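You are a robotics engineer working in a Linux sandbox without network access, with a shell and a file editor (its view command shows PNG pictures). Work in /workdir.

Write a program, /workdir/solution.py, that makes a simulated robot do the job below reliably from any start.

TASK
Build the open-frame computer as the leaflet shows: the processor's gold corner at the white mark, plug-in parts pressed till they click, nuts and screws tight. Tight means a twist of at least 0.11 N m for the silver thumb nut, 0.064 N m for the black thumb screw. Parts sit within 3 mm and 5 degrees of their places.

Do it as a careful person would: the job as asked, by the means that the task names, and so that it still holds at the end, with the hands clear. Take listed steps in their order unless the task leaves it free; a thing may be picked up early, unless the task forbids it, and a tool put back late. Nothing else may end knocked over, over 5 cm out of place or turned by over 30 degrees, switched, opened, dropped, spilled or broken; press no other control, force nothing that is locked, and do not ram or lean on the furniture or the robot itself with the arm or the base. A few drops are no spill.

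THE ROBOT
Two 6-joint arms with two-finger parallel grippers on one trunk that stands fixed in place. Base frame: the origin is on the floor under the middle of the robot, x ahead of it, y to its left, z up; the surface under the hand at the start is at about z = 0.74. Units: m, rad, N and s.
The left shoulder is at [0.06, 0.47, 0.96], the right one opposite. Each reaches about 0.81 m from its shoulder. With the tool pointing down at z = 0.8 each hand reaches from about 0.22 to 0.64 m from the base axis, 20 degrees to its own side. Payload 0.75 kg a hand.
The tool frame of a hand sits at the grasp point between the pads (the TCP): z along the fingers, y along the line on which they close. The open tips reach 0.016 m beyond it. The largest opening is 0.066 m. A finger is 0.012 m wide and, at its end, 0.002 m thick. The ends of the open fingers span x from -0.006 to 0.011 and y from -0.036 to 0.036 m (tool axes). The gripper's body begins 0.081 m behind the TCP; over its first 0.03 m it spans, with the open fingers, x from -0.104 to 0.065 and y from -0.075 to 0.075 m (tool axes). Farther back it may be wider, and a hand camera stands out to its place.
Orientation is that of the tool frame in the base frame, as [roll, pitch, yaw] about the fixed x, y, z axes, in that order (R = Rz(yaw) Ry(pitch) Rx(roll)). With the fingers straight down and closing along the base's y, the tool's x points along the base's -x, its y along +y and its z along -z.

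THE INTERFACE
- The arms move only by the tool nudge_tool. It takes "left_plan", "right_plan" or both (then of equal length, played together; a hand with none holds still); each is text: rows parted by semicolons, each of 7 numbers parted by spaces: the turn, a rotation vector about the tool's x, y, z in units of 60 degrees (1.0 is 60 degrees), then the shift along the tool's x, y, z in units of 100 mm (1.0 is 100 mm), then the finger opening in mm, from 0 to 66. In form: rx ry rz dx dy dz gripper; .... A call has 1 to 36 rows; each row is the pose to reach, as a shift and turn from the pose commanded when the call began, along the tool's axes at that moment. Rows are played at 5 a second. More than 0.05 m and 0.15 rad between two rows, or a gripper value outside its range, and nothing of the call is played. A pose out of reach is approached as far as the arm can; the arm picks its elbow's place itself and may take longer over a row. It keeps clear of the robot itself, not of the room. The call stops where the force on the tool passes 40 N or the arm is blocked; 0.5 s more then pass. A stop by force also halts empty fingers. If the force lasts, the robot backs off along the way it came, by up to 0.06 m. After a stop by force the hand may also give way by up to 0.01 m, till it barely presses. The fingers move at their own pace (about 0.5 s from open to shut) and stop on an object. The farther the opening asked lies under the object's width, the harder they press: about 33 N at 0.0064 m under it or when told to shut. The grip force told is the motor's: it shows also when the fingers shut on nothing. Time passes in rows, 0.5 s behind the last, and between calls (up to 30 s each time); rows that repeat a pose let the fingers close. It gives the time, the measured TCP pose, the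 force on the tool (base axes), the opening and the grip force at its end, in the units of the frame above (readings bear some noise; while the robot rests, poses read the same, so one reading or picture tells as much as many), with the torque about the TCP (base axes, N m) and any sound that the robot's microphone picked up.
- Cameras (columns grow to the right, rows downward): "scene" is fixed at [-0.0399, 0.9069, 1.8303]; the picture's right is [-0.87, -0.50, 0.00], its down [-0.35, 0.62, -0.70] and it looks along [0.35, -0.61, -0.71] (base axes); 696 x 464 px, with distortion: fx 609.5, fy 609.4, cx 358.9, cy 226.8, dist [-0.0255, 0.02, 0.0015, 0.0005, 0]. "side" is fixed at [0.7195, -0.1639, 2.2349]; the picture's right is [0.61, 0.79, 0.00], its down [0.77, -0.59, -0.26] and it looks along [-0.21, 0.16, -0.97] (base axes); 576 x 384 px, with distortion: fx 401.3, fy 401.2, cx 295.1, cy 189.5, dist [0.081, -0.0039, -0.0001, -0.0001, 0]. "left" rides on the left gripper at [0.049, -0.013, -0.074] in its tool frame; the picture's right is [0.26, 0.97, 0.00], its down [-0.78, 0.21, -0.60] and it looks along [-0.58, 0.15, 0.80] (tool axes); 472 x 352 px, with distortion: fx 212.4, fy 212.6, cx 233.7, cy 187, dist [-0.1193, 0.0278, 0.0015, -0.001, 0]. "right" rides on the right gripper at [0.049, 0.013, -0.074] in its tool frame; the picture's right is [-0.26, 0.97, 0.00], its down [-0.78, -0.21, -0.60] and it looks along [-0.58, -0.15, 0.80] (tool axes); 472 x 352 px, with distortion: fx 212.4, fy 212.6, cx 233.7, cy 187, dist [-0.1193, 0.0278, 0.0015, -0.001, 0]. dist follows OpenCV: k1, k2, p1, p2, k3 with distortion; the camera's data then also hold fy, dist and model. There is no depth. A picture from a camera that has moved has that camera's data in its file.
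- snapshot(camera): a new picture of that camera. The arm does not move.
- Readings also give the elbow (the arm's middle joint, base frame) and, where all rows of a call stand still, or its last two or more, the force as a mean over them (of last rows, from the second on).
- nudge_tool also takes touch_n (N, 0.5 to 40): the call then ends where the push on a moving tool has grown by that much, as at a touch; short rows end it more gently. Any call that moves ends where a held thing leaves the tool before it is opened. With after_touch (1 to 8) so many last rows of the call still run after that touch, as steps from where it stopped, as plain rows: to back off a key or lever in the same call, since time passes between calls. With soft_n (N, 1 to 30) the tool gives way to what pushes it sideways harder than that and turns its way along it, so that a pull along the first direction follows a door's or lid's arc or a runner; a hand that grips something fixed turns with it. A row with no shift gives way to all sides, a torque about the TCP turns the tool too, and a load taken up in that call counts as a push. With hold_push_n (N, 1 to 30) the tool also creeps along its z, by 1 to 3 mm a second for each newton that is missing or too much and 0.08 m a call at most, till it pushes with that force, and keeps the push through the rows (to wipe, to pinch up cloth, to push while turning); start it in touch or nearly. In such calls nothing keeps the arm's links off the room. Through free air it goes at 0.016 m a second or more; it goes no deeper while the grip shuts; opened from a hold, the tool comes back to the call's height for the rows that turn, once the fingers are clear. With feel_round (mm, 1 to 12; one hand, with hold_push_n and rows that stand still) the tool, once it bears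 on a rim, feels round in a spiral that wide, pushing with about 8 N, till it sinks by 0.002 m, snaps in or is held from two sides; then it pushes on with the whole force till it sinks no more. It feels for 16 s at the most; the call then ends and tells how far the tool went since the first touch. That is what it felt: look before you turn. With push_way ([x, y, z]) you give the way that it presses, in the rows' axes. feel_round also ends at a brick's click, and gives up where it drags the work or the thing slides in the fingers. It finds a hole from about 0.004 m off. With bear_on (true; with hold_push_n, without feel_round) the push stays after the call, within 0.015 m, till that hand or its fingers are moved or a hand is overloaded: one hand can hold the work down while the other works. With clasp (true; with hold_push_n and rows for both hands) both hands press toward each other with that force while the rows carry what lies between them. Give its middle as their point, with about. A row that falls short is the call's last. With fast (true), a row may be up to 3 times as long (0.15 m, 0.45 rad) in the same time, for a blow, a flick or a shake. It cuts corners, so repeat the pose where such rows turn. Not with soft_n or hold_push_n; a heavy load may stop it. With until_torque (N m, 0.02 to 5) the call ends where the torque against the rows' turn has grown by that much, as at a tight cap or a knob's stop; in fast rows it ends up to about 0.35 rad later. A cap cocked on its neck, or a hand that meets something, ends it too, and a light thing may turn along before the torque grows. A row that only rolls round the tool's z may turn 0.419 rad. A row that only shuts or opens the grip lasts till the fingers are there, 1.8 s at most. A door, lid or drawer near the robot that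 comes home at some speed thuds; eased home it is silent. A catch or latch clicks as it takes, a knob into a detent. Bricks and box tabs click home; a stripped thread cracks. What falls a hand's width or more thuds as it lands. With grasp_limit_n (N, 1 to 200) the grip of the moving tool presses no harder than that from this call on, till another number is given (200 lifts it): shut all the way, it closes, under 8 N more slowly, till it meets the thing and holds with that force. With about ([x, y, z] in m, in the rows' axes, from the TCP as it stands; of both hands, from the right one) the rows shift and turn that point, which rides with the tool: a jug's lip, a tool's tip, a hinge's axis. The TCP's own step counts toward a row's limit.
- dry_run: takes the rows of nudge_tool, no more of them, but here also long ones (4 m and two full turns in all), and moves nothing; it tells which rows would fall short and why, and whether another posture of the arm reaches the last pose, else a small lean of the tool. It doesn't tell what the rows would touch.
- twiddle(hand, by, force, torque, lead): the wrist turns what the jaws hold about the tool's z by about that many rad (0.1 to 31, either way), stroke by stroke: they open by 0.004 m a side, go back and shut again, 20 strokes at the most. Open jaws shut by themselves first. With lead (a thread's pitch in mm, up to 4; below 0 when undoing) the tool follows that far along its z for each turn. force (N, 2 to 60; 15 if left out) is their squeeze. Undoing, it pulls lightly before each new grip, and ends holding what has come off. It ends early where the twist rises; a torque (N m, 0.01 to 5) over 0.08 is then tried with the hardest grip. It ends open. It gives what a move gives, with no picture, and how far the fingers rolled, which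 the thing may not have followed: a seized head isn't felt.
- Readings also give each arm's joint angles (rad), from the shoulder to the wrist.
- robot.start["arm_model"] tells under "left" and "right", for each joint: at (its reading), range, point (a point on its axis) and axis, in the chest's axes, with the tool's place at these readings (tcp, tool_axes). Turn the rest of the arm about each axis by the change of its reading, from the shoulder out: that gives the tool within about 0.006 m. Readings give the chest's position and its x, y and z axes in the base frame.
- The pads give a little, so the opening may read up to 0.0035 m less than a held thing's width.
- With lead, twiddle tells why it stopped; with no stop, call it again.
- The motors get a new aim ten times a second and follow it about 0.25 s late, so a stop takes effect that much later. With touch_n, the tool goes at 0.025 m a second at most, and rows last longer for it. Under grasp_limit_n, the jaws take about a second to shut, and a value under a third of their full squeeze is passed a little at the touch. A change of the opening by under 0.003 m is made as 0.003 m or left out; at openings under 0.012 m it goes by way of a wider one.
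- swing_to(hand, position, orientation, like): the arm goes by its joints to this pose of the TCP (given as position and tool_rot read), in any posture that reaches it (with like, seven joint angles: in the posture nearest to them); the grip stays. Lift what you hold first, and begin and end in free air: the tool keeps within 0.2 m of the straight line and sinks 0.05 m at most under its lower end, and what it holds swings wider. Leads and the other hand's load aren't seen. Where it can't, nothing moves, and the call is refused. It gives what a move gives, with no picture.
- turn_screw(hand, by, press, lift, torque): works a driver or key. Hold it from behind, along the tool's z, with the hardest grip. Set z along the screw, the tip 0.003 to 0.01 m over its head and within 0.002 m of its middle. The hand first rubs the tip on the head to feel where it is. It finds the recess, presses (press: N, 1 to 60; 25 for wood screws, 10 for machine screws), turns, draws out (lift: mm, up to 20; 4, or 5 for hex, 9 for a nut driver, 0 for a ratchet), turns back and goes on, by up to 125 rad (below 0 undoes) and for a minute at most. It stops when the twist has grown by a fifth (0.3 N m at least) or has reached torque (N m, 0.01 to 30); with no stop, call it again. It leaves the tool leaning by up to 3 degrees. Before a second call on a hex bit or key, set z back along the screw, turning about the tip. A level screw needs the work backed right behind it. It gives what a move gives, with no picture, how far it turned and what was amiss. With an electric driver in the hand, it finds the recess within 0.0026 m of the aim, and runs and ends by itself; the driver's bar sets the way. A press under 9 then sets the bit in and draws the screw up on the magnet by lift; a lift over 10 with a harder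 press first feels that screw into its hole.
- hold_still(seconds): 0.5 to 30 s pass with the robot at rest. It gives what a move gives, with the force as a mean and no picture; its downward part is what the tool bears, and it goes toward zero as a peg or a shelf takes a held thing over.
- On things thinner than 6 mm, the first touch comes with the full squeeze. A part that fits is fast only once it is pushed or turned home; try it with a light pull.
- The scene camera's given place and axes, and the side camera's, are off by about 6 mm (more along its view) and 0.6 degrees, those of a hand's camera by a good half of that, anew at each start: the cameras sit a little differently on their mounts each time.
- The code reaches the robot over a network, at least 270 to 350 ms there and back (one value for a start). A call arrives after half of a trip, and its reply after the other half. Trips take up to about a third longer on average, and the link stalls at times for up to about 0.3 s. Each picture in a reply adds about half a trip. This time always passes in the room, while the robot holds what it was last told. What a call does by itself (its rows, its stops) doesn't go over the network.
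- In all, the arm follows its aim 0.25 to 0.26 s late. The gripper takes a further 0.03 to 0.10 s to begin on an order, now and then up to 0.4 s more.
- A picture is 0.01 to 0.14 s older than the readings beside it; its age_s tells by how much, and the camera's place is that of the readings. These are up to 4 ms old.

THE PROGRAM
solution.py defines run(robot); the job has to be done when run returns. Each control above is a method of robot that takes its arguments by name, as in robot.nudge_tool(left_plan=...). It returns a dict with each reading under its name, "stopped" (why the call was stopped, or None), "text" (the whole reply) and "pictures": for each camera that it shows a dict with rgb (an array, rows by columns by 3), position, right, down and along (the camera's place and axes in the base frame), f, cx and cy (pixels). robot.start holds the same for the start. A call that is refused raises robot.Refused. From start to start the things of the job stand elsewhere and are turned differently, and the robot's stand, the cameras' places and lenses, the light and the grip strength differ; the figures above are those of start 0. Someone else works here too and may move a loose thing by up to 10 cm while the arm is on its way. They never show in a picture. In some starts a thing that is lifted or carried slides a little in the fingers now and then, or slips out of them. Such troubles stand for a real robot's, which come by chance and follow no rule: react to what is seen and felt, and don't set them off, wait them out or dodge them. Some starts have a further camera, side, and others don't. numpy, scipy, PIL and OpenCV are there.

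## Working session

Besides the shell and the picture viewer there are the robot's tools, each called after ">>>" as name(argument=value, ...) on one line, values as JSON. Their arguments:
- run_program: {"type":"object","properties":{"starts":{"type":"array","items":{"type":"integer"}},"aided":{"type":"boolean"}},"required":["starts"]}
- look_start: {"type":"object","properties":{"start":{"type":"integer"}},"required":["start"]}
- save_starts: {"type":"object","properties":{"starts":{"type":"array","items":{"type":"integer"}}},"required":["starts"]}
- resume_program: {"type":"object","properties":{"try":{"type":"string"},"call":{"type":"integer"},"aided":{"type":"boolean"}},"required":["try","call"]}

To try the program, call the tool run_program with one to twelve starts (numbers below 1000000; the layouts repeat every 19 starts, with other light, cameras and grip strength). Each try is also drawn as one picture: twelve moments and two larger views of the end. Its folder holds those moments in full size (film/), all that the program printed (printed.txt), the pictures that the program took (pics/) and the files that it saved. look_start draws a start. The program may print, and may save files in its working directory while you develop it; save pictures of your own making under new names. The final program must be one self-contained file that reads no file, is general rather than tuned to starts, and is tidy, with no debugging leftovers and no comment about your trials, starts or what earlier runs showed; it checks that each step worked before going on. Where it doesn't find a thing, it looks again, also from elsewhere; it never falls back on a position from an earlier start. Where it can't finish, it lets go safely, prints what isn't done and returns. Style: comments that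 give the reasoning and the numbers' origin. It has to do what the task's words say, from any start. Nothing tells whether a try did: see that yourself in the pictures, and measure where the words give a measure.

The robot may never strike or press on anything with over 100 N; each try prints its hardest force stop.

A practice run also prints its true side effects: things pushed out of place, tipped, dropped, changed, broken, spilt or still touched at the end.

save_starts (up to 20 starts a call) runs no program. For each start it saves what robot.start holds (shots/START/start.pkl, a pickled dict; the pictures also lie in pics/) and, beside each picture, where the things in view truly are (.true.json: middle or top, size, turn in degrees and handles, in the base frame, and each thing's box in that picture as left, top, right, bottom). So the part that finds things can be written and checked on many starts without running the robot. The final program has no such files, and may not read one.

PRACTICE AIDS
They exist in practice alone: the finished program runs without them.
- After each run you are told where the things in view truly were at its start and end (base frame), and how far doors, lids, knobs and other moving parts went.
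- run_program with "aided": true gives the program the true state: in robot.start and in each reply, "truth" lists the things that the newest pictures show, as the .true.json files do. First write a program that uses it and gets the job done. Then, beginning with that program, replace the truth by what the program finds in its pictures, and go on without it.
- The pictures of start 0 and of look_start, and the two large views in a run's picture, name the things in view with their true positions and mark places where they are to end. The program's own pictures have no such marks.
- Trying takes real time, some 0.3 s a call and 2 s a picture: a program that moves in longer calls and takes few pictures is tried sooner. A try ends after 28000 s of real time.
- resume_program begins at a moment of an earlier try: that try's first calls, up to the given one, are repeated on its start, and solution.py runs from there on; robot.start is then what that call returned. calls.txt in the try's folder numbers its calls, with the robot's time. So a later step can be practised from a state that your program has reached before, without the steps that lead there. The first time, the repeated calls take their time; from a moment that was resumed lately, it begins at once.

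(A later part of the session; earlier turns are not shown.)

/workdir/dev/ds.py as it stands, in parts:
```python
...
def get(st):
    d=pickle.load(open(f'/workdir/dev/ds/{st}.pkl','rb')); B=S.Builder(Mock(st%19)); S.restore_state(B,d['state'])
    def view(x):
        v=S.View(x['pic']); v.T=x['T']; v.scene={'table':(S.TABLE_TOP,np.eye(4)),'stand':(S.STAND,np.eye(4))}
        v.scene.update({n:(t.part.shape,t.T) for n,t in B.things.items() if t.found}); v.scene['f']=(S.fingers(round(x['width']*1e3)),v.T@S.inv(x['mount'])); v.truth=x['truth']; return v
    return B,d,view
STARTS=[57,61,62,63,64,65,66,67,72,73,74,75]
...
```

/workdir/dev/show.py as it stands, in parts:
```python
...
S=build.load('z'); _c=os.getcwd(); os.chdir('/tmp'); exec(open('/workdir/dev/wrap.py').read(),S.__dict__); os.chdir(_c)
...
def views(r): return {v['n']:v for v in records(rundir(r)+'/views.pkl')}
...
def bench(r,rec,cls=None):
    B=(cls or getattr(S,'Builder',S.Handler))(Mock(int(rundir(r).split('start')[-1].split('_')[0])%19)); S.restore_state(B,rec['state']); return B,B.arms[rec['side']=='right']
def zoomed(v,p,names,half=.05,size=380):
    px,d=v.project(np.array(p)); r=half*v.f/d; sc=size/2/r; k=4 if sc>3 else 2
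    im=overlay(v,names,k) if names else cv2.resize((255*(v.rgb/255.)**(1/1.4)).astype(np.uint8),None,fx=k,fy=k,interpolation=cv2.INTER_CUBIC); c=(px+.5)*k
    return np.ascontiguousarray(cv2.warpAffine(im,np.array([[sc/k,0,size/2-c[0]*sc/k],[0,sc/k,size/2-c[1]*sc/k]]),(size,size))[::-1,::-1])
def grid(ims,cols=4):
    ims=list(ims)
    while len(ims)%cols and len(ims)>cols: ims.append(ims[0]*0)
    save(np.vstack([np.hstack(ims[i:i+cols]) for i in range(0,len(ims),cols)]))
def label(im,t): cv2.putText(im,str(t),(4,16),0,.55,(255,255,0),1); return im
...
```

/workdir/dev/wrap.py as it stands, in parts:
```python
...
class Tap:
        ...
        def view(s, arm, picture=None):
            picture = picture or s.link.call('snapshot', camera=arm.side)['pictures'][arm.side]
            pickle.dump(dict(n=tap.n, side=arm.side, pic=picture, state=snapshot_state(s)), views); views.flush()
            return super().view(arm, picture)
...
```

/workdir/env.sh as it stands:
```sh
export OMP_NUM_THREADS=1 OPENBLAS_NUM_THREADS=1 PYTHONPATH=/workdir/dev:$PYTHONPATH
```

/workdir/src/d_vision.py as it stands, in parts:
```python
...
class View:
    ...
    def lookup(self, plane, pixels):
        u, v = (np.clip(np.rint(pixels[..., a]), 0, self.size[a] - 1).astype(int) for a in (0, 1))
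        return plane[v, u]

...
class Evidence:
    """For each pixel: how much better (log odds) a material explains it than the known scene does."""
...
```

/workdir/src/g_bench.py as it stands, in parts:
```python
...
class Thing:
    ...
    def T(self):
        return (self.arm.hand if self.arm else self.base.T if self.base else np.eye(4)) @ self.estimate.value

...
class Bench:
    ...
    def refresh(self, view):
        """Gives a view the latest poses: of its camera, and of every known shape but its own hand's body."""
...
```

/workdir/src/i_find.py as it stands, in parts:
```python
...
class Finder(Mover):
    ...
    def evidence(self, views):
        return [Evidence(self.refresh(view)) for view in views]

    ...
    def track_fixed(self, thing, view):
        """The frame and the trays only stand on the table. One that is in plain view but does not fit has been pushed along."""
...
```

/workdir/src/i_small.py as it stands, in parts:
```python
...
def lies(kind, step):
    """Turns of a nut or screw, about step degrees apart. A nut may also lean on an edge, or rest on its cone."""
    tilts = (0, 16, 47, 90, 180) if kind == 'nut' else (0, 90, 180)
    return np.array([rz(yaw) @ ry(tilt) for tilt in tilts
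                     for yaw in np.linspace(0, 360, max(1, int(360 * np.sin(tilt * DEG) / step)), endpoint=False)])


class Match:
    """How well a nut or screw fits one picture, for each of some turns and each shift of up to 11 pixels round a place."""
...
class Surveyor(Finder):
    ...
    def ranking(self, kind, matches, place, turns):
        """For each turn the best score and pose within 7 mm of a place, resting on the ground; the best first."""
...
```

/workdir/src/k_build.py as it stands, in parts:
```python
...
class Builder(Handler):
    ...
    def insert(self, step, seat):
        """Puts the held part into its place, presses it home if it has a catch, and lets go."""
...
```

View /tmp/a.png

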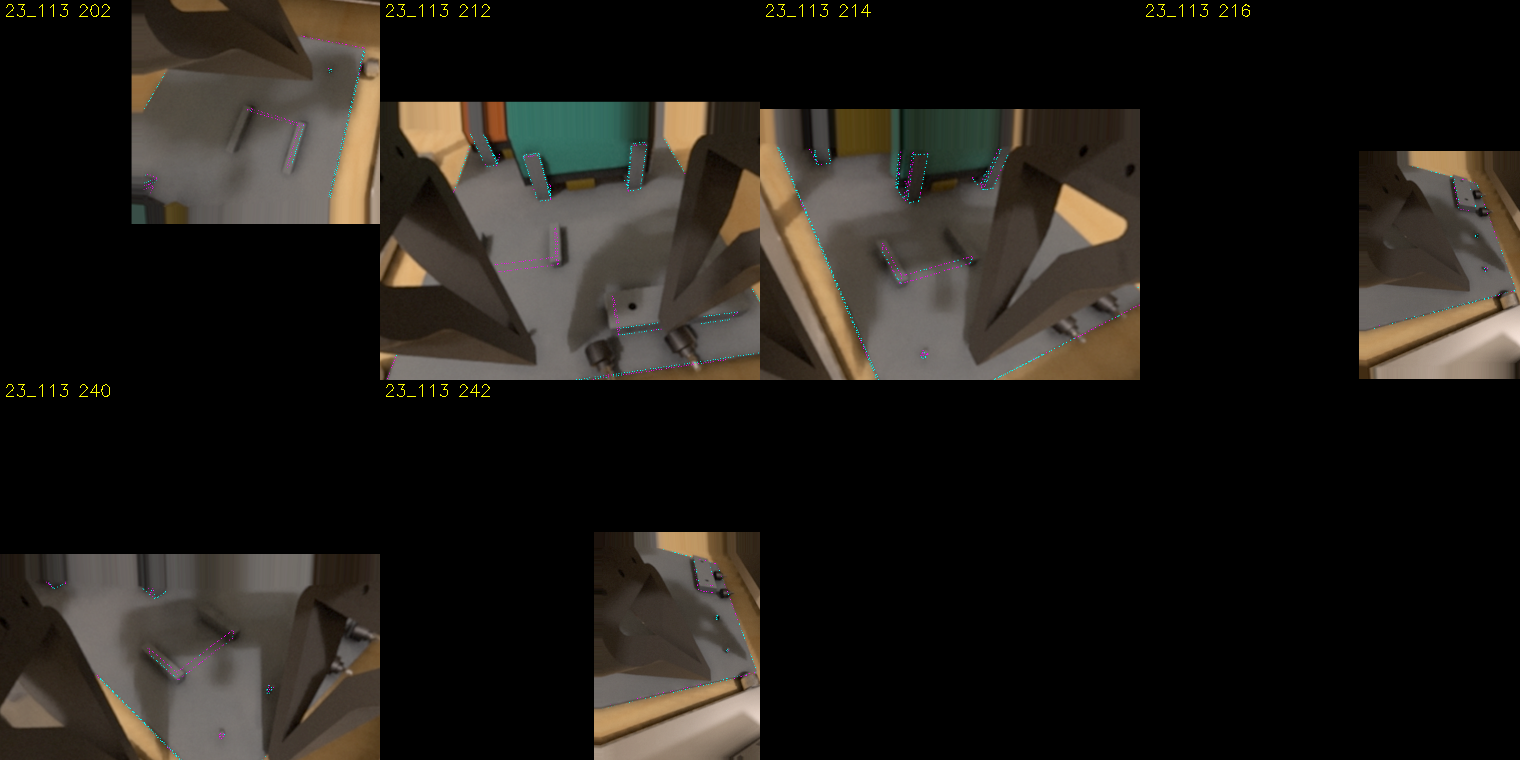

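```bash
cd /workdir; . ./env.sh; cat > /tmp/q.py <<'E'
import sys; sys.path.insert(0,'/workdir/dev')
from show import *
V=views('23_113'); ims=[]
for n,p in ((109,(.236,-.12,.749)),(111,(.236,-.12,.749)),(202,(.236,-.12,.749)),(214,(.241,-.109,.749)),(216,(.241,-.109,.749)),(240,(.241,-.109,.749)),(242,(.241,-.109,.749)),(236,(.241,-.109,.749))):
    B,arm=bench('23_113',V[n]); v=B.view(arm,V[n]['pic']); B.locate(v) if hasattr(B,'locate') else None
    ims.append(label(zoomed(v,p,[],.04),n))
grid(ims)
E
timeout 100 python3 /tmp/q.py; grep -n "REACH" src/a_geom.py; cat src/i_find.py
```

```text
172:    REACH, GRID = 30 * MM, 2.5 * MM  # of the table of distances
242:        low, high = self.low.min(0) - self.REACH, self.high.max(0) + self.REACH
245:        field = np.full([len(a) for a in axes], self.REACH, np.float32)
246:        for planes, a, b in zip(self.planes, self.low - self.REACH, self.high + self.REACH):
257:        return map_coordinates(field, cells.T, order=1, cval=self.REACH).reshape(points.shape[:-1])


# ----------------------------------------------------------------------------------------------
# Finding things.
# ----------------------------------------------------------------------------------------------

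# Where each part stands in its holder, if it is there.
HOLDERS = {
    'processor': ('left tray', at(-115.4, 55.5, 14.4)), 'heat shield': ('left tray', at(-55, 55, 6)),
    'memory 1': ('left tray', at(-50, -40, 6)), 'memory 2': ('left tray', at(-50, -88, 6)),
    'disk': ('left tray', at(100, -75, 6)), 'socket frame': ('right tray', at(-50, 45, 14)),
    'sound card': ('right tray', at(20.1, -8.2, 7)), 'fan': ('left tray', at(10, 50, 6)),
    'cooler': ('left tray', at(114.5, 50, 6)), 'graphics card': ('right tray', at(90.6, 23.9, 7))}


@functools.cache
def as_sought(name):
    """A tray is plain grey and may be half covered, so it is sought together with the parts that stand in it."""
    if not name.endswith('tray'):
        return PARTS[name]
    solids = PARTS[name].shape.solids
    for other, (holder, T) in list(HOLDERS.items())[:7]:
        if holder == name:
            solids = solids + placed(PARTS[other.rstrip(' 12')].shape.solids, T[:3, 3] / MM)
    return Part(Shape(solids))


class MAP:
    """A grid over the bench, for maps of heights above the table."""
    LOW, STEP, SHAPE = np.array([0.1, -0.7]), 3 * MM, (300, 467)

    @classmethod
    def cells(cls, points):
        cells = np.clip(np.rint((points[..., :2] - cls.LOW) / cls.STEP), 0, np.subtract(cls.SHAPE, 1)).astype(np.int32)
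        return cells[..., 0], cells[..., 1]


def region_round(place, reach):
    """A rectangle round a place, as far as it is on the table and within reach."""
    return np.clip(np.array([place[:2] - reach, place[:2] + reach]), (0.17, -0.6), (0.82, 0.6))


def within(region, place):
    return bool(((place[:2] > region[0]) & (place[:2] < region[1])).all())


def pushed(mm):
    """The doubt about something that may have slid on the table by about so much."""
    return spread(np.array([mm, mm, 0]), np.array([0, 0, mm / 4]))


Guess = collections.namedtuple('Guess', 'merit T belief colour')


class Finder(Mover):
    GOOD = 0.38  # the merit of a right guess is 0.4 to 0.75, that of a wrong one mostly under 0.35

    def evidence(self, views):
        return [Evidence(self.refresh(view)) for view in views]

    def heights(self, skip=None):
        """The height of the known things over each cell of the map."""
        heights = np.zeros(MAP.SHAPE, np.float32)
        solids = [apply(thing.T, corners) for thing in self.things.values() if thing.found and thing is not skip
                  for corners in thing.part.shape.corners]
        for corners in sorted(solids, key=lambda corners: corners[:, 2].max()):
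            cv2.fillConvexPoly(heights, cv2.convexHull(np.column_stack(MAP.cells(corners)[::-1])), corners[:, 2].max() - TABLE)
        return heights

    def map_clutter(self, views):
        """Marks where the pictures show something else than the table or a tray, such as a cable."""
        xy = MAP.LOW + np.moveaxis(np.indices(MAP.SHAPE), 0, -1) * MAP.STEP
        points, odd, seen = np.insert(xy, 2, TABLE, axis=2), 0, 0.1
        for e in self.evidence(views):
            pixels, depth = e.view.project(points)
            sight = e.view.inside(pixels) & (depth > 0.05) & (depth < e.view.lookup(e.depth, pixels) + 15 * MM)
            odd, seen = odd + sight * (e.view.lookup(e.known - e.anything, pixels) < -2), seen + sight
        self.clutter = (cv2.blur(odd / seen, (3, 3)) > 0.4).astype(np.float32)

    def oddness(self, thing):
        """From 0 to 2: how far a loose thing is from lying as it can, and how deep it is in something else."""
        tilt = np.arccos(np.clip((thing.part.rests @ (thing.T @ thing.part.likes)[:, 2, :3].T).max(), -1, 1))
        points = apply(thing.T, thing.part.cloud)
        gaps = [points[:, 2] - TABLE, *(t.part.shape.gap(apply(inv(t.T), points))
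                                        for t in self.things.values() if t.found and t is not thing)]
        return np.clip(tilt / (25 * DEG) - 0.3, 0, 1) + np.clip(abs(np.min(gaps)) / (6 * MM) - 0.5, 0, 1)

    def weigh(self, thing, evidence, T, cov, J=None, lying=True):
        """Tries a pose in the views that show most of it. Its merit is mainly the share of edges that fit."""
        before, shape = self.belief.saved(), thing.part.shape
        self.put(thing, T, cov, J)
        seen = np.array([e.score(shape, T[None])[1][0] for e in evidence])
        fits = [self.track(thing, evidence[k].view, 0.1) for k in np.argsort(-seen)[:3] if seen[k] >= min(0.15 * seen.max(), 600)]
        gain, pixels = np.sum([e.score(shape, (e.T @ inv(self.refresh(e.view).T) @ thing.T)[None]) for e in evidence], 0)[:, 0]
        edges = sum(fit.quality * fit.weight for fit in fits) / (sum(fit.weight for fit in fits) + 10)
        merit = edges + 0.06 * gain / (pixels + 30) - (0.1 * self.oddness(thing) if thing.part.loose and lying else 0)
        guess = Guess(merit, thing.T, self.belief.saved(), gain / (pixels + 30))
        self.belief.restore(before)
        thing.found = False
        return guess

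    def guesses(self, thing, evidence, places, count=6):
        """Poses near these places, the best first."""
        part = thing.part
        if part.loose:
            yaws, cov = np.arange(0, 360, 15), spread(0.1 * part.shape.radius / MM + 1.5, 9)
        else:  # These stand flat on the table and roughly face the robot.
            yaws, cov = np.arange(-45, 46, 15), spread(np.array([20, 20, 0.3]), np.array([0.1, 0.1, 5]))
        # A part that has dropped may lie on the board, whose slots and sockets are up to 26 mm high.
        levels = np.clip(cv2.medianBlur(self.heights(), 5)[MAP.cells(places)] - 6 * MM, 0, 20 * MM) * part.loose
        found = sorted((search(part, evidence, place, count, yaws, level) for place, level in zip(places, levels)),
                       key=lambda poses: -poses[0][0])
        found = [[(score, T) for score, T in poses if part.loose or T[0, 0] > 0.6] for poses in found]
        poses = [T for rank, poses in enumerate(found) for _, T in poses[:max(1, count - 3 * rank)]]
        return sorted((self.weigh(thing, evidence, T, cov) for T in poses), key=lambda guess: -guess.merit)

    def adopt(self, thing, guess, least):
        if guess.merit > least:
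            self.belief.restore(guess.belief)
            thing.found = True
        return thing.found

    def in_holder(self, thing):
        holder, local = HOLDERS[thing.name]
        holder = self.things[holder]
        return holder.T @ local, spread(1.2, 1.5), lever(holder.T[:3, :3] @ local[:3, 3]) @ holder.J

    def track_fixed(self, thing, view):
        """The frame and the trays only stand on the table. One that is in plain view but does not fit has been pushed along."""
        fit = self.track(thing, view, 0.3)
        if fit.quality < 0.3 and fit.weight > 80:
            before = self.belief.saved()
            self.belief.loosen(thing.estimate, pushed(12))
            again = self.track(thing, view, 0.42)
            self.note('refit', thing.name, fit.quality, fit.weight, again.quality, change(fit.T, again.T)[:3] / MM)
            if again.quality <= 0.42:
                self.belief.restore(before)

    def glance(self, arm, *things):
        """A picture from where the hand is. The fixed things in it tell where that is; then the named things are fitted."""
        view = self.view(arm)
        for name in ('frame', 'left tray', 'right tray'):
            if self.things[name].found:
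                self.track_fixed(self.things[name], view)
        view.fits = [self.track(thing, view) for thing in things]
        return view

    def look(self, target, distance, elevations=(75, 60, 45), points=None, earlier=(), arms=None, skip=None):
        """Looks at a place with the hand that is better placed, and from another side than in the earlier views."""
        def price(cameras):
            ways = -cameras[:, :3, 2]
            return sum(2.5 * np.exp((ways @ -view.T[:3, 2] - 1) / 0.12) for view in earlier)

        arms = arms or sorted(self.arms, key=lambda arm: norm(arm.shoulder - target))
        for arm, farther in itertools.product(arms, (0, 0.04, 0.1)):
            if not arm.held:
                with contextlib.suppress(Trouble):
                    self.clear_for(arm, target)
                    self.go(arm, self.viewpoint(arm, target, distance + farther, elevations, points, price, skip), arm.OPEN)
                    return self.glance(arm)
        raise Trouble('no place to look from')

    def seek(self, thing, region, views=()):
        """Finds a loose thing: from afar, then from near by and from other sides until one pose clearly wins."""
        thing.found, views, part = False, list(views), thing.part
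        distance = np.clip(0.115 + 1.5 * part.shape.radius, 0, 0.27)
        low, high = np.array(region)
        spots = (low + (high - low) * share for share in itertools.cycle([(0.5, 0.5), (0.3, 0.8), (0.7, 0.2), (0.3, 0.2), (0.7, 0.8)]))
        for attempt in range(11):
            guesses, near = [], []
            if views:
                evidence = self.evidence(views[-4:])
                guesses = self.guesses(thing, evidence, seeds(part.shape, evidence, region, 3 if part.shape.radius > 0.03 else 5))
            if guesses:
                best = guesses[0]
                middle = apply(best.T, part.shape.centre)
                near = [view for view in views if hasattr(view, 'aim') and norm(view.aim - middle) < 0.02 + part.shape.radius / 2]
                rival = max((g.merit for g in guesses if apart(part, g.T, best.T) > 0.45), default=0)
                self.note('seek', thing.name, attempt, best.merit, rival, len(near), middle, best.T[2, :3])
                if near and best.merit - rival > (0.12, 0.06, 0)[min(len(near), 3) - 1] and self.adopt(thing, best, self.GOOD - 0.02 * len(near)):
                    return
            if guesses and best.merit > 0.2 and len(near) < 3:
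                # While the hand goes there, the guess stands in as an obstacle.
                self.put(thing, best.T, spread(5, 5))
                points = apply(best.T, part.cloud[::7])
                views.append(self.look(middle, distance, points=points[points[:, 2] > middle[2]], earlier=near, skip=thing))
                views[-1].aim, thing.found = middle, False
            else:
                views.append(self.look(np.r_[next(spots), TABLE], 0.27, (80, 65), earlier=views[-2:]))
        raise Trouble(f'the {thing.kind} was not found')

    def find_fixed(self, name, region, views, least):
        thing = self.things[name]
        for attempt in range(4):
            evidence = self.evidence(views[-4:])
            thing.part = as_sought(name)
            guesses = self.guesses(thing, evidence, seeds(thing.part.shape, evidence, region, 2), 5)
            thing.part = PARTS[name]
            if guesses and self.adopt(thing, guesses[0], least):
                return
            views.append(self.look(np.r_[np.mean(region, 0), TABLE], 0.36, (70, 55), earlier=views[-2:]))
        raise Trouble(f'the {name} was not found')Traceback (most recent call last):
  File "/tmp/q.py", line 5, in <module>
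    B,arm=bench('23_113',V[n]); v=B.view(arm,V[n]['pic']); B.locate(v) if hasattr(B,'locate') else None
                         ~^^^
KeyError: 109
```

View /tmp/a.png

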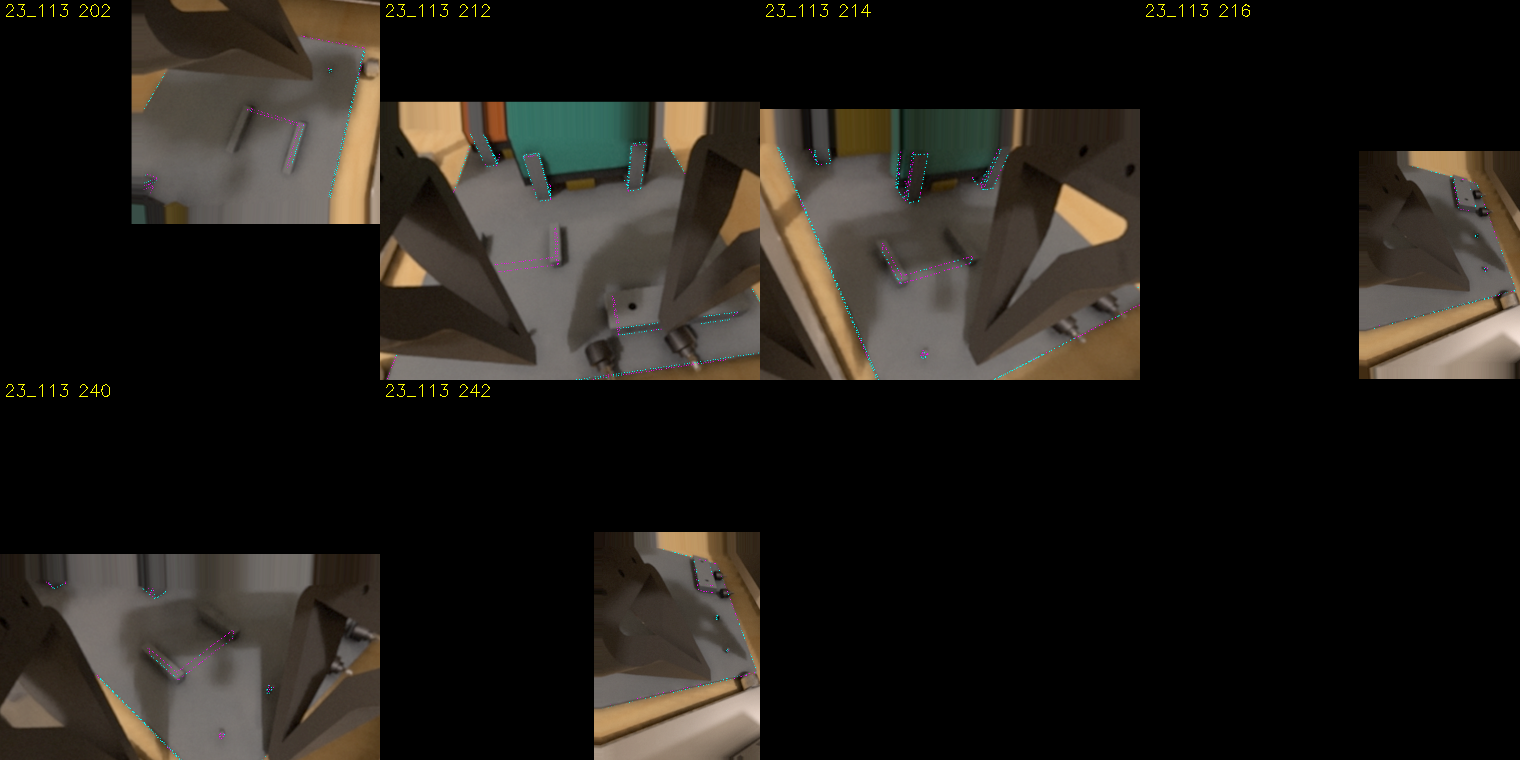

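```bash
cd /workdir; . ./env.sh; cat > /tmp/q.py <<'E'
import sys; sys.path.insert(0,'/workdir/dev')
from show import *
V=views('23_113'); ims=[]
print([n for n in V if 104<n<112 or 196<n<245])
for n,p in ((108,(.236,-.12,.749)),(111,(.236,-.12,.749)),(202,(.236,-.12,.749)),(214,(.241,-.109,.749)),(216,(.241,-.109,.749)),(240,(.241,-.109,.749)),(242,(.241,-.109,.749)),(236,(.241,-.109,.749))):
    if n not in V: continue
    B,arm=bench('23_113',V[n]); B.note=lambda *a:None
    v=B.view(arm,V[n]['pic'])
    for name in ('frame','left tray','right tray'): B.track_fixed(B.things[name],v)
    v=B.refresh(v); p=np.array(p)+[.004,0,0]
    ims.append(label(zoomed(v,p,['frame','right tray'],.04),n))
    e=B.evidence([v])[0]; turns=S.lies('nut',12); m=S.Match('nut',e,p,turns)
    r=B.ranking('nut',[m],p,turns)
    print(n,[(round(s.score,2),(s.place*1e3).round(),s.T[:3,2].round(2)) for s in r[:2]], [(round(s.score,2),(s.place*1e3).round()) for s in r if abs(s.T[2,2])<.1 and abs(s.T[1,2])>.97][:2], (B.things['right tray'].T[:2,3]*1e3).round())
grid(ims)
E
timeout 200 python3 /tmp/q.py
```

```text
[106, 108, 111, 198, 200, 202, 204, 206, 208, 210, 212, 214, 216, 218, 220, 222, 224, 226, 228, 230, 232, 234, 236, 238, 240, 242, 244]
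108 [(np.float64(0.0), array([ 237., -121.,  766.]), array([0., 0., 1.])), (np.float64(0.0), array([ 237., -122.,  767.]), array([0.28, 0.  , 0.96]))] [(np.float64(0.0), array([ 237., -122.,  766.])), (np.float64(0.0), array([ 237., -122.,  766.]))] [ 371. -251.]
111 [(np.float64(0.24), array([ 247., -127.,  755.]), array([ 0.6 , -0.41,  0.68])), (np.float64(0.22), array([ 247., -126.,  755.]), array([ 0.46, -0.57,  0.68]))] [(np.float64(0.12), array([ 243., -119.,  749.])), (np.float64(0.0), array([ 237., -125.,  766.]))] [ 371. -251.]
202 [(np.float64(0.42), array([ 246., -127.,  749.]), array([-0.  , -0.28,  0.96])), (np.float64(0.41), array([ 244., -127.,  749.]), array([0.28, 0.  , 0.96]))] [(np.float64(0.14), array([ 241., -121.,  749.])), (np.float64(0.12), array([ 241., -121.,  749.]))] [ 372. -251.]
214 [(np.float64(0.52), array([ 246., -115.,  755.]), array([-0.  , -0.28,  0.96])), (np.float64(0.45), array([ 246., -115.,  755.]), array([-0.19, -0.19,  0.96]))] [(np.float64(0.35), array([ 246., -109.,  749.])), (np.float64(0.3), array([ 246., -109.,  749.]))] [ 373. -241.]
216 [(np.float64(0.35), array([ 249., -112.,  749.]), array([-0.98, -0.21,  0.  ])), (np.float64(0.35), array([ 249., -111.,  749.]), array([-1.,  0.,  0.]))] [(np.float64(0.32), array([ 246., -109.,  749.])), (np.float64(0.24), array([ 246., -110.,  749.]))] [ 374. -241.]
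240 [(np.float64(0.46), array([ 244., -116.,  755.]), array([ 0.19, -0.19,  0.96])), (np.float64(0.46), array([ 245., -116.,  749.]), array([-0.  , -0.28,  0.96]))] [(np.float64(0.3), array([ 246., -109.,  749.])), (np.float64(0.27), array([ 246., -112.,  749.]))] [ 374. -240.]
242 [(np.float64(0.32), array([ 249., -115.,  749.]), array([ 0.7 , -0.22,  0.68])), (np.float64(0.3), array([ 246., -112.,  749.]), array([-0.81,  0.59,  0.  ]))] [(np.float64(0.27), array([ 246., -109.,  749.])), (np.float64(0.18), array([ 251., -107.,  758.]))] [ 374. -240.]
236 [(np.float64(0.0), array([ 238., -116.,  748.]), array([0., 0., 1.])), (np.float64(0.0), array([ 238., -116.,  749.]), array([0.28, 0.  , 0.96]))] [(np.float64(0.0), array([ 238., -116.,  749.])), (np.float64(0.0), array([ 238., -116.,  749.]))] [ 374. -240.]
```

View /tmp/a.png

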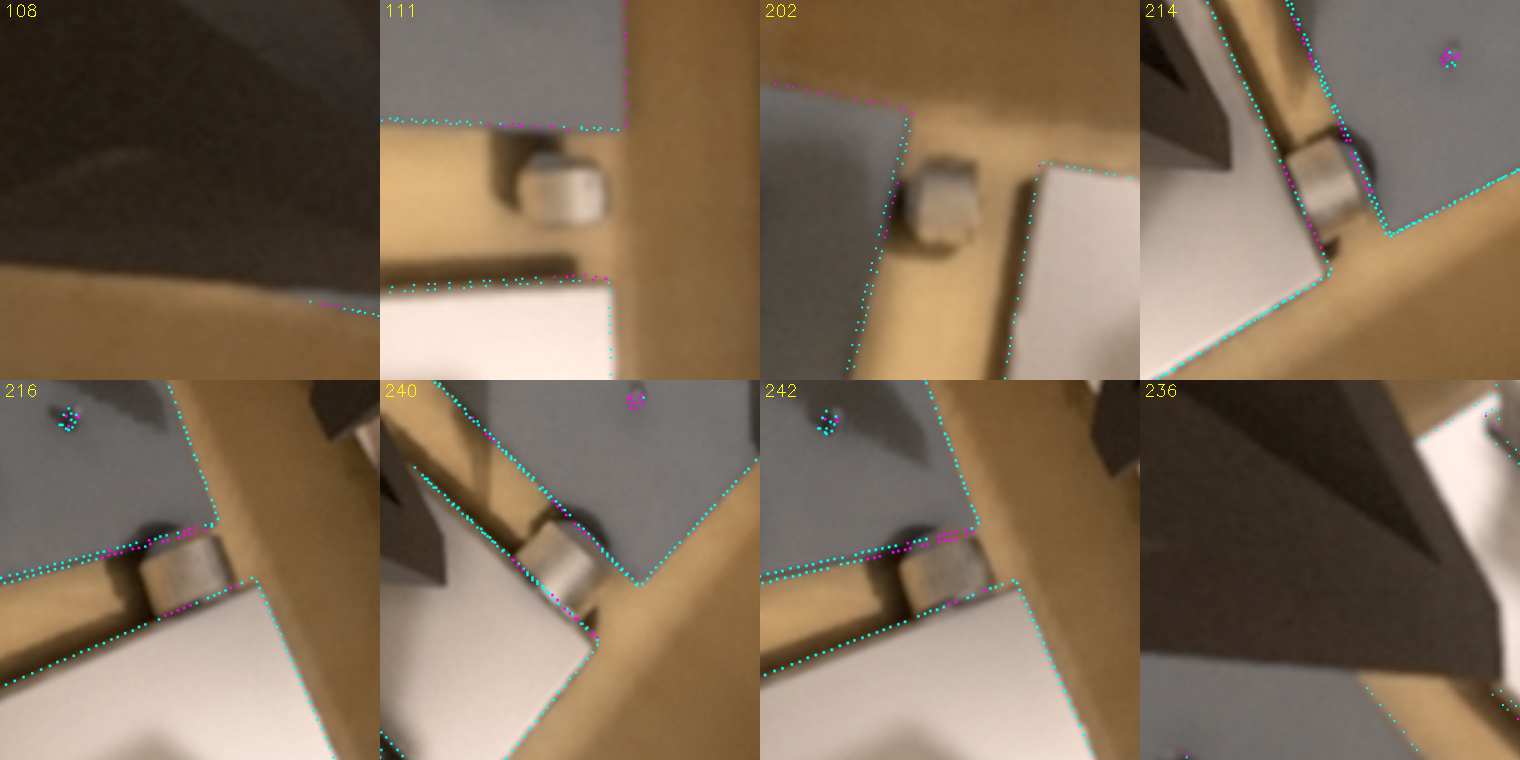

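```bash
cd /workdir; ls -t dev/*.py | head -40 | xargs wc -l | awk '{printf "%s(%s) ",$2,$1}'; echo; ls -la dev/*.pkl /tmp/*.pkl 2>/dev/null | head; ls runs | awk -F_ '{print $1}' | uniq -c | awk '{printf "%s:%s ",$2,$1}'; grep -l "Match" dev/*.py; for d in runs/0{19,20,21,22,23}*; do n=$(grep -c "inspect nut" $d/log.txt); [ "$n" != 0 ] && echo -n "$(basename $d):$n "; done
```

```text
dev/x9.py(16) dev/res.py(16) dev/mem.py(26) dev/dry.py(67) dev/x7.py(27) dev/wrap.py(75) dev/x8.py(21) dev/stops.py(20) dev/tr.py(15) dev/d3.py(15) dev/ed.py(7) dev/d2.py(21) dev/s9.py(9) dev/s8.py(22) dev/s7.py(37) dev/s6.py(17) dev/s5.py(12) dev/s4.py(59) dev/s3.py(20) dev/s2.py(9) dev/ds.py(31) dev/build.py(23) dev/x5.py(50) dev/x6.py(20) dev/s1.py(6) dev/t8.py(11) dev/t9.py(36) dev/triples.py(32) dev/mock.py(18) dev/small.py(19) dev/logs.py(20) dev/tie.py(22) dev/show.py(39) dev/x2.py(85) dev/x4.py(33) dev/x3.py(14) dev/sagfit.py(23) dev/x1.py(18) dev/refit.py(20) dev/t2.py(13) total(1044) 
-rw-r--r-- 1 agent agent     23547 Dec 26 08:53 /tmp/M.pkl
-rw-r--r-- 1 agent agent      4152 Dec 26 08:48 /tmp/cooler.pkl
-rw-r--r-- 1 agent agent      3993 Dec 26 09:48 /tmp/ct.pkl
-rw-r--r-- 1 agent agent    165672 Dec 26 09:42 /tmp/fit_004_start10.pkl
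-rw-r--r-- 1 agent agent    159597 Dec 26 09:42 /tmp/fit_005_start13.pkl
-rw-r--r-- 1 agent agent    160712 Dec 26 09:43 /tmp/fit_005_start4.pkl
-rw-r--r-- 1 agent agent    165672 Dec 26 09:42 /tmp/fit_005_start9.pkl
-rw-r--r-- 1 agent agent      4233 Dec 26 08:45 /tmp/fr.pkl
-rw-r--r-- 1 agent agent   1000512 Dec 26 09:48 /tmp/log.pkl
-rw-r--r-- 1 agent agent      2842 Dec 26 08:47 /tmp/lt.pkl
002:1 003:1 004:1 005:3 006:1 007:2 008:1 009:1 010:10 011:10 012:4 013:2 014:2 015:2 016:3 017:6 018:12 020:12 021:1 022:12 023:12 024:1 025:1 026:1 027:1 dev/s8.py
dev/s9.py
019*: 022_start100:24 022_start102:14 022_start113:238 022_start95:5 023_start113:30 grep: runs/019*/log.txt: No such file or directory
```

```bash
cd /workdir; cat dev/ds.py dev/s8.py dev/s9.py dev/s7.py | cut -c1-260; ls -la /tmp/*.pkl | awk '$5>2000000{print $5,$9}'
```

```text
"""the data set of small parts: D[start] = dict(B, sweeps, close[k], truth[k])"""
from show import *
import re
def make_set(r):
    V=views(r); C=calls(r); L=[l.split() for l in open(rundir(r)+'/log.txt')]
    ns=sorted(V); B,_=bench(r,V[ns[-1]]); out=dict(sweep=[],close={},truth={},state=V[ns[-1]]['state'])
    def one(m):
        B2,a=bench(r,V[m]); B2.link.robot.snapshot=lambda camera:{'pictures':{camera:V[m]['pic']}}
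        v=B2.glance(a); 
        # pose of the camera relative to the right tray
        rel=S.inv(B2.things['right tray'].T)@B2.refresh(v).T
        return dict(pic=V[m]['pic'],T=B.things['right tray'].T@rel,side=V[m]['side'],width=a.width,mount=a.mount.value,truth=[t for t in C[m][3].get('truth') or [] if 'thumb' in t['name']])
    for w in L:
        if w[2]=='SWEEP': out['sweep'].append(one(int(w[0])))
        if w[2]=='CLOSE':
            v=one(int(w[0])); k=int(w[4]); out['close'].setdefault(k,[]).append(v)
            ts=[t for t in v['truth'] if w[3] in t['name']]
            if ts: out['truth'][k]=min(ts,key=lambda t:np.hypot(t['centre'][0]*1e3-float(w[6]),t['centre'][1]*1e3-float(w[7])))
    tray=[t for c in C.values() for t in c[3].get('truth') or [] if t['name']=='card holder'][-1]
    out['shift']=np.r_[B.things['right tray'].T[:2,3]-tray['centre'][:2],B.things['right tray'].T[2,3]-.74]
    return out
def get(st):
    d=pickle.load(open(f'/workdir/dev/ds/{st}.pkl','rb')); B=S.Builder(Mock(st%19)); S.restore_state(B,d['state'])
    def view(x):
        v=S.View(x['pic']); v.T=x['T']; v.scene={'table':(S.TABLE_TOP,np.eye(4)),'stand':(S.STAND,np.eye(4))}
        v.scene.update({n:(t.part.shape,t.T) for n,t in B.things.items() if t.found}); v.scene['f']=(S.fingers(round(x['width']*1e3)),v.T@S.inv(x['mount'])); v.truth=x['truth']; return v
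    return B,d,view
STARTS=[57,61,62,63,64,65,66,67,72,73,74,75]
if __name__=='__main__':
    os.makedirs('/workdir/dev/ds',exist_ok=True)
    for st in STARTS: pickle.dump(make_set(f'20_{st}'),open(f'/workdir/dev/ds/{st}.pkl','wb'))
from ds import *
kind=sys.argv[1]; other={'nut':'screw','screw':'nut'}[kind]; rng=np.random.default_rng(0)
for st in STARTS:
    if st in(67,74,75): continue
    B,d,view=get(st); B.evidence=lambda vs:[S.Evidence(v) for v in vs]; th=B.things[kind+' 1']; vs=[view(x) for x in d['sweep'][:3]]; t0=time.time()
    F=B.likely_places(th,vs,B.home_region(th)); t1=time.time()-t0
    ts=np.array([t['centre'] for t in d['truth'].values() if kind in t['name']])+d['shift']; to=np.array([t['centre'] for t in d['truth'].values() if other in t['name']])+d['shift']
    lab=lambda T:'*' if np.linalg.norm(ts-S.apply(T,th.part.shape.centre),axis=1).min()<.008 else 'o' if np.linalg.norm(to-S.apply(T,th.part.shape.centre),axis=1).min()<.015 else ''
    line='%d %.0fs '%(st,t1)+' '.join('%.0f%s'%(100*s,lab(T)) for s,T in F[:5])+' |'
    turns=S.lies(kind,12)
    for k,t in d['truth'].items():
        c=np.array(t['centre'])+d['shift']; ev=[S.Evidence(view(x)) for x in d['close'][k][:3]]
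        if kind in t['name']:
            c=min((S.apply(T,th.part.centre) for s,T in F),key=lambda p:np.linalg.norm(p-c)); ms=[]; line+=' ['
            for e in ev:
                ms.append(S.Match(th,e,c,turns)); r=B.ranking(th,ms,c,turns); s,T=r[0]; c=S.apply(T,th.part.centre)
                line+=' %.0f/%.0f'%(100*s,100*(s-next(x for x,o in r if o[:3,2]@T[:3,2]<.8)))
            line+=' t%d/%d a%d]'%(np.degrees(np.arccos(T[2,2])),t['tilt'],np.degrees(np.arctan2(T[1,2],T[0,2]))%360)
        elif k%2:
            tr=S.lies(kind,45)
            for p in(c,c+[-.028,.012,0]): line+=' %.0f'%(100*B.ranking(th,[S.Match(th,e,p,tr) for e in ev[:2]],p,tr)[0][0])
    print(line)
from ds import *
for st in map(int,sys.argv[1].split(',')):
    B,d,view=get(st); line='%d'%st
    for k,t in d['truth'].items():
        c=np.array(t['centre'])+d['shift']; ev=[S.Evidence(view(x)) for x in d['close'][k][:2]]; line+=' | '+t['name'].split()[2][:3]
        for kind in ('nut','screw'):
            th=B.things[kind+' 1']; tr=S.lies(kind,20); ms=[S.Match(th,e,c,tr) for e in ev]
            line+=' %s %.0f,%.0f'%(kind[0],100*B.ranking(th,ms[:1],c,tr)[0][0],100*B.ranking(th,ms,c,tr)[0][0])
    print(line)
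from ds import *
MM=S.MM; M=S.MATERIAL
def blur(a,s): return cv2.GaussianBlur(a.astype(np.float32),(0,0),s)
def oddities(B,ev,region,kind,count,P):
    step=1.5*MM; xy=np.stack(np.meshgrid(*(np.arange(a,b,step) for a,b in zip(*region))),-1)
    H=cv2.medianBlur(B.heights(None),5)[S.MAP.cells(xy)]; heat=0; n=P['n0']
    for e in ev:
        v=e.view; px,d=v.project(np.dstack([xy,S.TABLE+H])); px=px.astype(np.float32)
        I=cv2.remap(e.image,px,None,cv2.INTER_LINEAR); sight=v.inside(px)&(d>.04)&(d<v.lookup(e.depth,px)+5*MM)
        odd=np.zeros(H.shape,np.float32); ok=np.zeros(H.shape,bool)
        for lo,hi in((-2,2),(4,8),(15,19)):
            m=cv2.erode(((H>lo*MM)&(H<hi*MM)&sight).astype(np.uint8),np.ones((3,3)))>0; w=m*1.
            for _ in range(2):
                diff=I-blur(I*w[...,None],P['s'])/(blur(w,P['s'])[...,None]+1e-6); w=m*np.exp(-(diff**2).sum(-1)/.1)
            if kind=='screw': o=np.clip(-diff[...,0]-.15,0,P['c'])
            else: o=np.clip(np.maximum(diff[...,0],0)+P['h']*np.linalg.norm(diff[...,1:],axis=-1)+P['k']*np.minimum(diff[...,0],0)-.08,0,P['c'])
            odd[m]=o[m]; ok|=m
        r=3 if kind=='screw' else 3.7
        h=blur(odd,r)/np.maximum(blur(ok,r),.5)-P['dog']*blur(odd,3*r)/np.maximum(blur(ok,3*r),.3)
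        eye=v.T[:3,3]; sh=(xy-eye[:2])*(7*MM/(eye[2]-S.TABLE))/step; idx=(np.dstack(np.meshgrid(np.arange(H.shape[1]),np.arange(H.shape[0])))+sh).astype(np.float32)
        wt=cv2.remap(np.minimum(blur(ok,r)*2,1),idx,None,cv2.INTER_LINEAR); heat=heat+cv2.remap(h,idx,None,cv2.INTER_LINEAR)*wt; n=n+wt
    heat=(heat/n).astype(np.float32); pk=heat>=cv2.dilate(heat,np.ones((11,11))); o=np.argsort(-heat[pk])[:count]
    return xy[pk][o],heat[pk][o]
if __name__=='__main__':
  data=[]
  for st in STARTS:
    if st in(67,74,75): continue
    B,d,view=get(st); vs=[view(x) for x in d['sweep'][:3]]; data.append((B,d,vs,[S.Evidence(v) for v in vs]))
  P0=dict(s=10,c=.4,h=1.5,k=0,dog=.7,n0=.5)
  for ch in({},{'s':6},{'s':16},{'c':.25},{'c':.7},{'h':.7},{'h':3},{'k':.3},{'dog':0},{'dog':1},{'n0':1.5}):
    out={'nut':[],'screw':[]}; E={'nut':[],'screw':[]}
    for B,d,vs,ev in data:
      for kind in out:
        sd,h=oddities(B,ev,B.home_region(B.things[kind+' 1']),kind,30,{**P0,**ch})
        for t in sorted({tuple(t['centre']) for v in vs for t in v.truth if kind in t['name']}):
            e=np.linalg.norm(sd-(np.array(t)+d['shift'])[:2],axis=1); out[kind].append(e.argmin() if e.min()<.012 else 99); E[kind].append(e.min())
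    print(ch,*[' '.join(map(str,o))+' (%.0f) |'%(1e3*np.median(E[k])) for k,o in out.items()])
106073577 /tmp/or_nut.pkl
76925473 /tmp/or_screw.pkl
82035734 /tmp/tab_nut.pkl
46880024 /tmp/tab_screw.pkl
```

```bash
cd /workdir/dev; . ../env.sh; cat > s10.py <<'E'
from ds import *
old=S.Match.signs
def lines(n):
    out=[]
    for a in np.arange(6)*np.pi/6:
        k=np.zeros((n,n),np.uint8); d=np.array([np.cos(a),np.sin(a)])*(n//2); cv2.line(k,tuple(np.rint(n//2-d).astype(int)),tuple(np.rint(n//2+d).astype(int)),1); out.append(k)
    return out
def mk(size,w,off):
    def signs(self,kind,evidence,pixels):
        a,b=old(self,kind,evidence,pixels)
        if kind!='nut': return a,b
        light=self.view.lookup(self.view.image[...,0],pixels)
        spot=np.min([cv2.morphologyEx(light,cv2.MORPH_BLACKHAT,k) for k in lines(int(size*self.scale)|1)],0)
        return a,w*(np.minimum(spot,.7)-off)
    return signs
VAR={'old':old,'8':mk(8,.07,.12),'10':mk(10,.07,.15)}
def run(B,ev,c,turns):
    ms=[]; s=''
    for e in ev:
        ms.append(S.Match('nut',e,c,turns)); r=B.ranking('nut',ms,c,turns); c=r[0].place
        s+=' %.0f/%.0f'%(100*r[0].score,100*(r[0].score-next(x.score for x in r if x.T[:3,2]@r[0].T[:3,2]<.8)))
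    T=r[0].T; return s+' t%d a%d'%(np.degrees(np.arccos(T[2,2])),np.degrees(np.arctan2(T[1,2],T[0,2]))%360)
turns=S.lies('nut',15); coarse=S.lies('nut',45)
part=int(sys.argv[1])
if part==0:
  V=views('23_113'); ev={}
  for n in (111,202,214,216,240,242):
    B,arm=bench('23_113',V[n]); B.note=lambda *a:None; v=B.view(arm,V[n]['pic'])
    for name in ('frame','left tray','right tray'): B.track_fixed(B.things[name],v)
    ev[n]=B.evidence([v])[0],B
  for name,f in VAR.items():
    S.Match.signs=f
    print('113',name,run(ev[202][1],[ev[111][0],ev[202][0]],np.array([.241,-.121,.749]),turns),'|',run(ev[242][1],[ev[n][0] for n in (214,216,240,242)],np.array([.246,-.111,.749]),turns))
for st in [s for s in STARTS if s not in (67,74,75)][part::2]:
    B,d,view=get(st)
    for k,t in d['truth'].items():
        c=np.array(t['centre'])+d['shift']; ev=[S.Evidence(view(x)) for x in d['close'][k][:3]]; line='%d %s t%d y%d'%(st,t['name'].split()[2][:3],t['tilt'],t['yaw'])
        if 'nut' in t['name'] and t['tilt']<5 and k%2: continue
        if 'screw' in t['name'] and k%2: continue
        for name,f in VAR.items():
            S.Match.signs=f
            if 'nut' in t['name']: line+=' |'+run(B,ev,c,turns)
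            else: line+=' |'+''.join(' %.0f'%(100*B.ranking('nut',[S.Match('nut',e,p,coarse) for e in ev[:2]],p,coarse)[0].score) for p in (c,c+[-.028,.012,0],c+[.02,.025,0]))
        print(line,flush=True)
E
(timeout 500 python3 s10.py 0 > /tmp/o0 2>&1 &) ; timeout 500 python3 s10.py 1 > /tmp/o1 2>&1; sleep 20; cat /tmp/o0 /tmp/o1
```

```text
113 old  25/8 35/13 t15 a0 |  55/13 32/2 38/6 32/2 t15 a300
113 8  12/3 15/10 t90 a90 |  72247969638426188185600/1386763878383642214400 67718966894407555481600/3546085088470604185600 60802859315398862438400/3570274344281676185600 60382884576397728153600/1656072099225980108800 t15 a240
113 10  132997911658203447296000/12543284944663950131200 66498955829101723648000/6271642472331975065600 t47 a0 |  89317843679183477145600/21189401062406094848000 44658921839591738572800/10594700531203047424000 29772614559727825715200/7063134273874899763200 37950982598046620057600/7568489169405398220800 t15 a59
57 nut t0 y112 | 122/29 117/40 117/41 t0 a0 | 74297536718219247616000/3105112316206854963200 72424904808786506547200/12163687791071959449600 61557711871067081932800/1855560452095239782400 t47 a275 | 83220272369323789516800/16625122466931199180800 41610136184661894758400/8312561233465599590400 27740090789774596505600/5541707488977066393600 t15 a0
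57 nut t48 y-22 | 55/16 74/10 60/10 t47 a105 | 59/16 54755981648844763955200/11443023889762458009600 36503986593084106342400/7628680833956367564800 t180 a0 | 58/16 41020741657178616627200/5302172283796298137600 27347160518379542937600/3534780349718462464000 t15 a240
57 scr t90 y115 | 20 3 0 | 35438213259704087347200 0 50538775773402942668800 | 11 0 46905799359621758976000
62 nut t0 y-87 | 145/50 135/39 133/38 t0 a0 | 84970779323236194713600/20288392625080867225600 42485389661618097356800/10144196312540433612800 46926990906930862489600/2598408100006749798400 t0 a0 | 100650652523377668915200/23028185605889379532800 50325326261688834457600/11514096321381898649600 33550216334980153344000/7676063627848397619200 t47 a190
62 nut t90 y4 | 34/8 26/5 17/2 t15 a240 | 23/3 24/7 33/12 t90 a90 | 23/2 23/7 32/12 t90 a90
62 scr t90 y-13 | 26 0 0 | 23 40392060259820948684800 38506705681440885964800 | 23 39815272292857099059200 36974897747558242713600
64 nut t90 y-92 | 62/19 45/16 45/16 t90 a180 | 87230038223804275097600/1591769140796430745600 76444930426168095539200/8927837385057422540800 63054229879744626688000/1115752733932204851200 t47 a63 | 86761382387581032857600/7859182451603328204800 80233302137716814643200/13630242788478654873600 53488869264623612723200/9086828525652436582400 t15 a119
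64 scr t90 y3 | 17 0 0 | 71245890573838581760000 39052636954082829926400 43612162140888524390400 | 45376074340566774579200 41633217132752168550400 0
66 nut t0 y134 | 156/48 140/52 137/47 t0 a0 | 85473549926636768460800/23918336145987993600 42736774963318384230400/11959168072993996800 50567187153864674508800/1877139027497320448000 t47 a105 | 161/47 144/52 32155384680076541952000/4572173968571629568000 t15 a59
66 nut t90 y-87 | 48/6 41/12 45/15 t90 a180 | 76248306081186866790400/4117134484346765312000 38124153040593433395200/2058567242173382656000 49124955112882988646400/3539565424322543616000 t15 a0 | 111087505406078589337600/21430815113056406732800 55543752703039294668800/10715407556528203366400 37029169641505266073600/7143606210497871872000 t47 a148
66 scr t90 y13 | 26 7 0 | 35085950844787910246400 38140816359214704230400 31666575235520816742400 | 39176975006607553331200 40216958195246458470400 72298219958643458048000
61 nut t14 y-5 | 78/14 94/28 95/31 t15 a119 | 114842888250356819558400/28792954977035223040000 87364301787695258009600/15885223269400733286400 71971884907519541248000/16824420824191179161600 t15 a119 | 81/14 41542388676204848742400/928832238773075968000 52465630318661782732800/6503370265346231500800 t15 a0
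61 scr t90 y149 | 16 14 0 | 40183628039566707916800 32708461898689727692800 0 | 39934480463931270758400 79522845222750283366400 0
63 nut t0 y-96 | 131/49 126/50 126/44 t0 a0 | 136/49 132/50 30576918750366898585600/1797587162204471296000 t47 a296 | 134/49 130/50 130/44 t0 a0
63 scr t90 y166 | 25 0 2 | 40103224712469309030400 60425225449769428582400 39121988869907126681600 | 15 73788172563489226752000 74627066510328830361600
65 nut t0 y-95 | 138/40 126/40 122/42 t0 a0 | 94420429093868666880000/28225234022758665420800 81481502921940218675200/17086642912494826291200 69508366653226955571200/10923920700838248448000 t15 a59 | 142/40 131/41 33739821397729660108800/8577738809024708608000 t47 a84
65 nut t90 y-92 | 51/3 54/19 56/21 t90 a180 | 83072040609713540300800/10415460784470910566400 68344903910742294528000/6537256334104985600000 67646254871048775270400/9521278115330916352000 t15 a0 | 51/14 53/18 54/20 t90 a180
65 scr t90 y-50 | 14 0 0 | 80358129253013572812800 36057039514439673446400 0 | 5 41285912195863307878400 0
72 nut t0 y-90 | 163/48 137/49 131/47 t0 a0 | 105296375903363792896000/9081684570453049344000 76465787721942355148800/15373741015470964736000 50977190641815833804800/10249158331355837235200 t180 a0 | 93439207325055320064000/23381211521679884288000 72737651655409716428800/7022392530214636748800 48491766597460741324800/4681593847330688204800 t47 a254
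72 scr t90 y129 | 12 1 0 | 68703425625453074841600 0 0 | 11 0 44613164563690212556800
```

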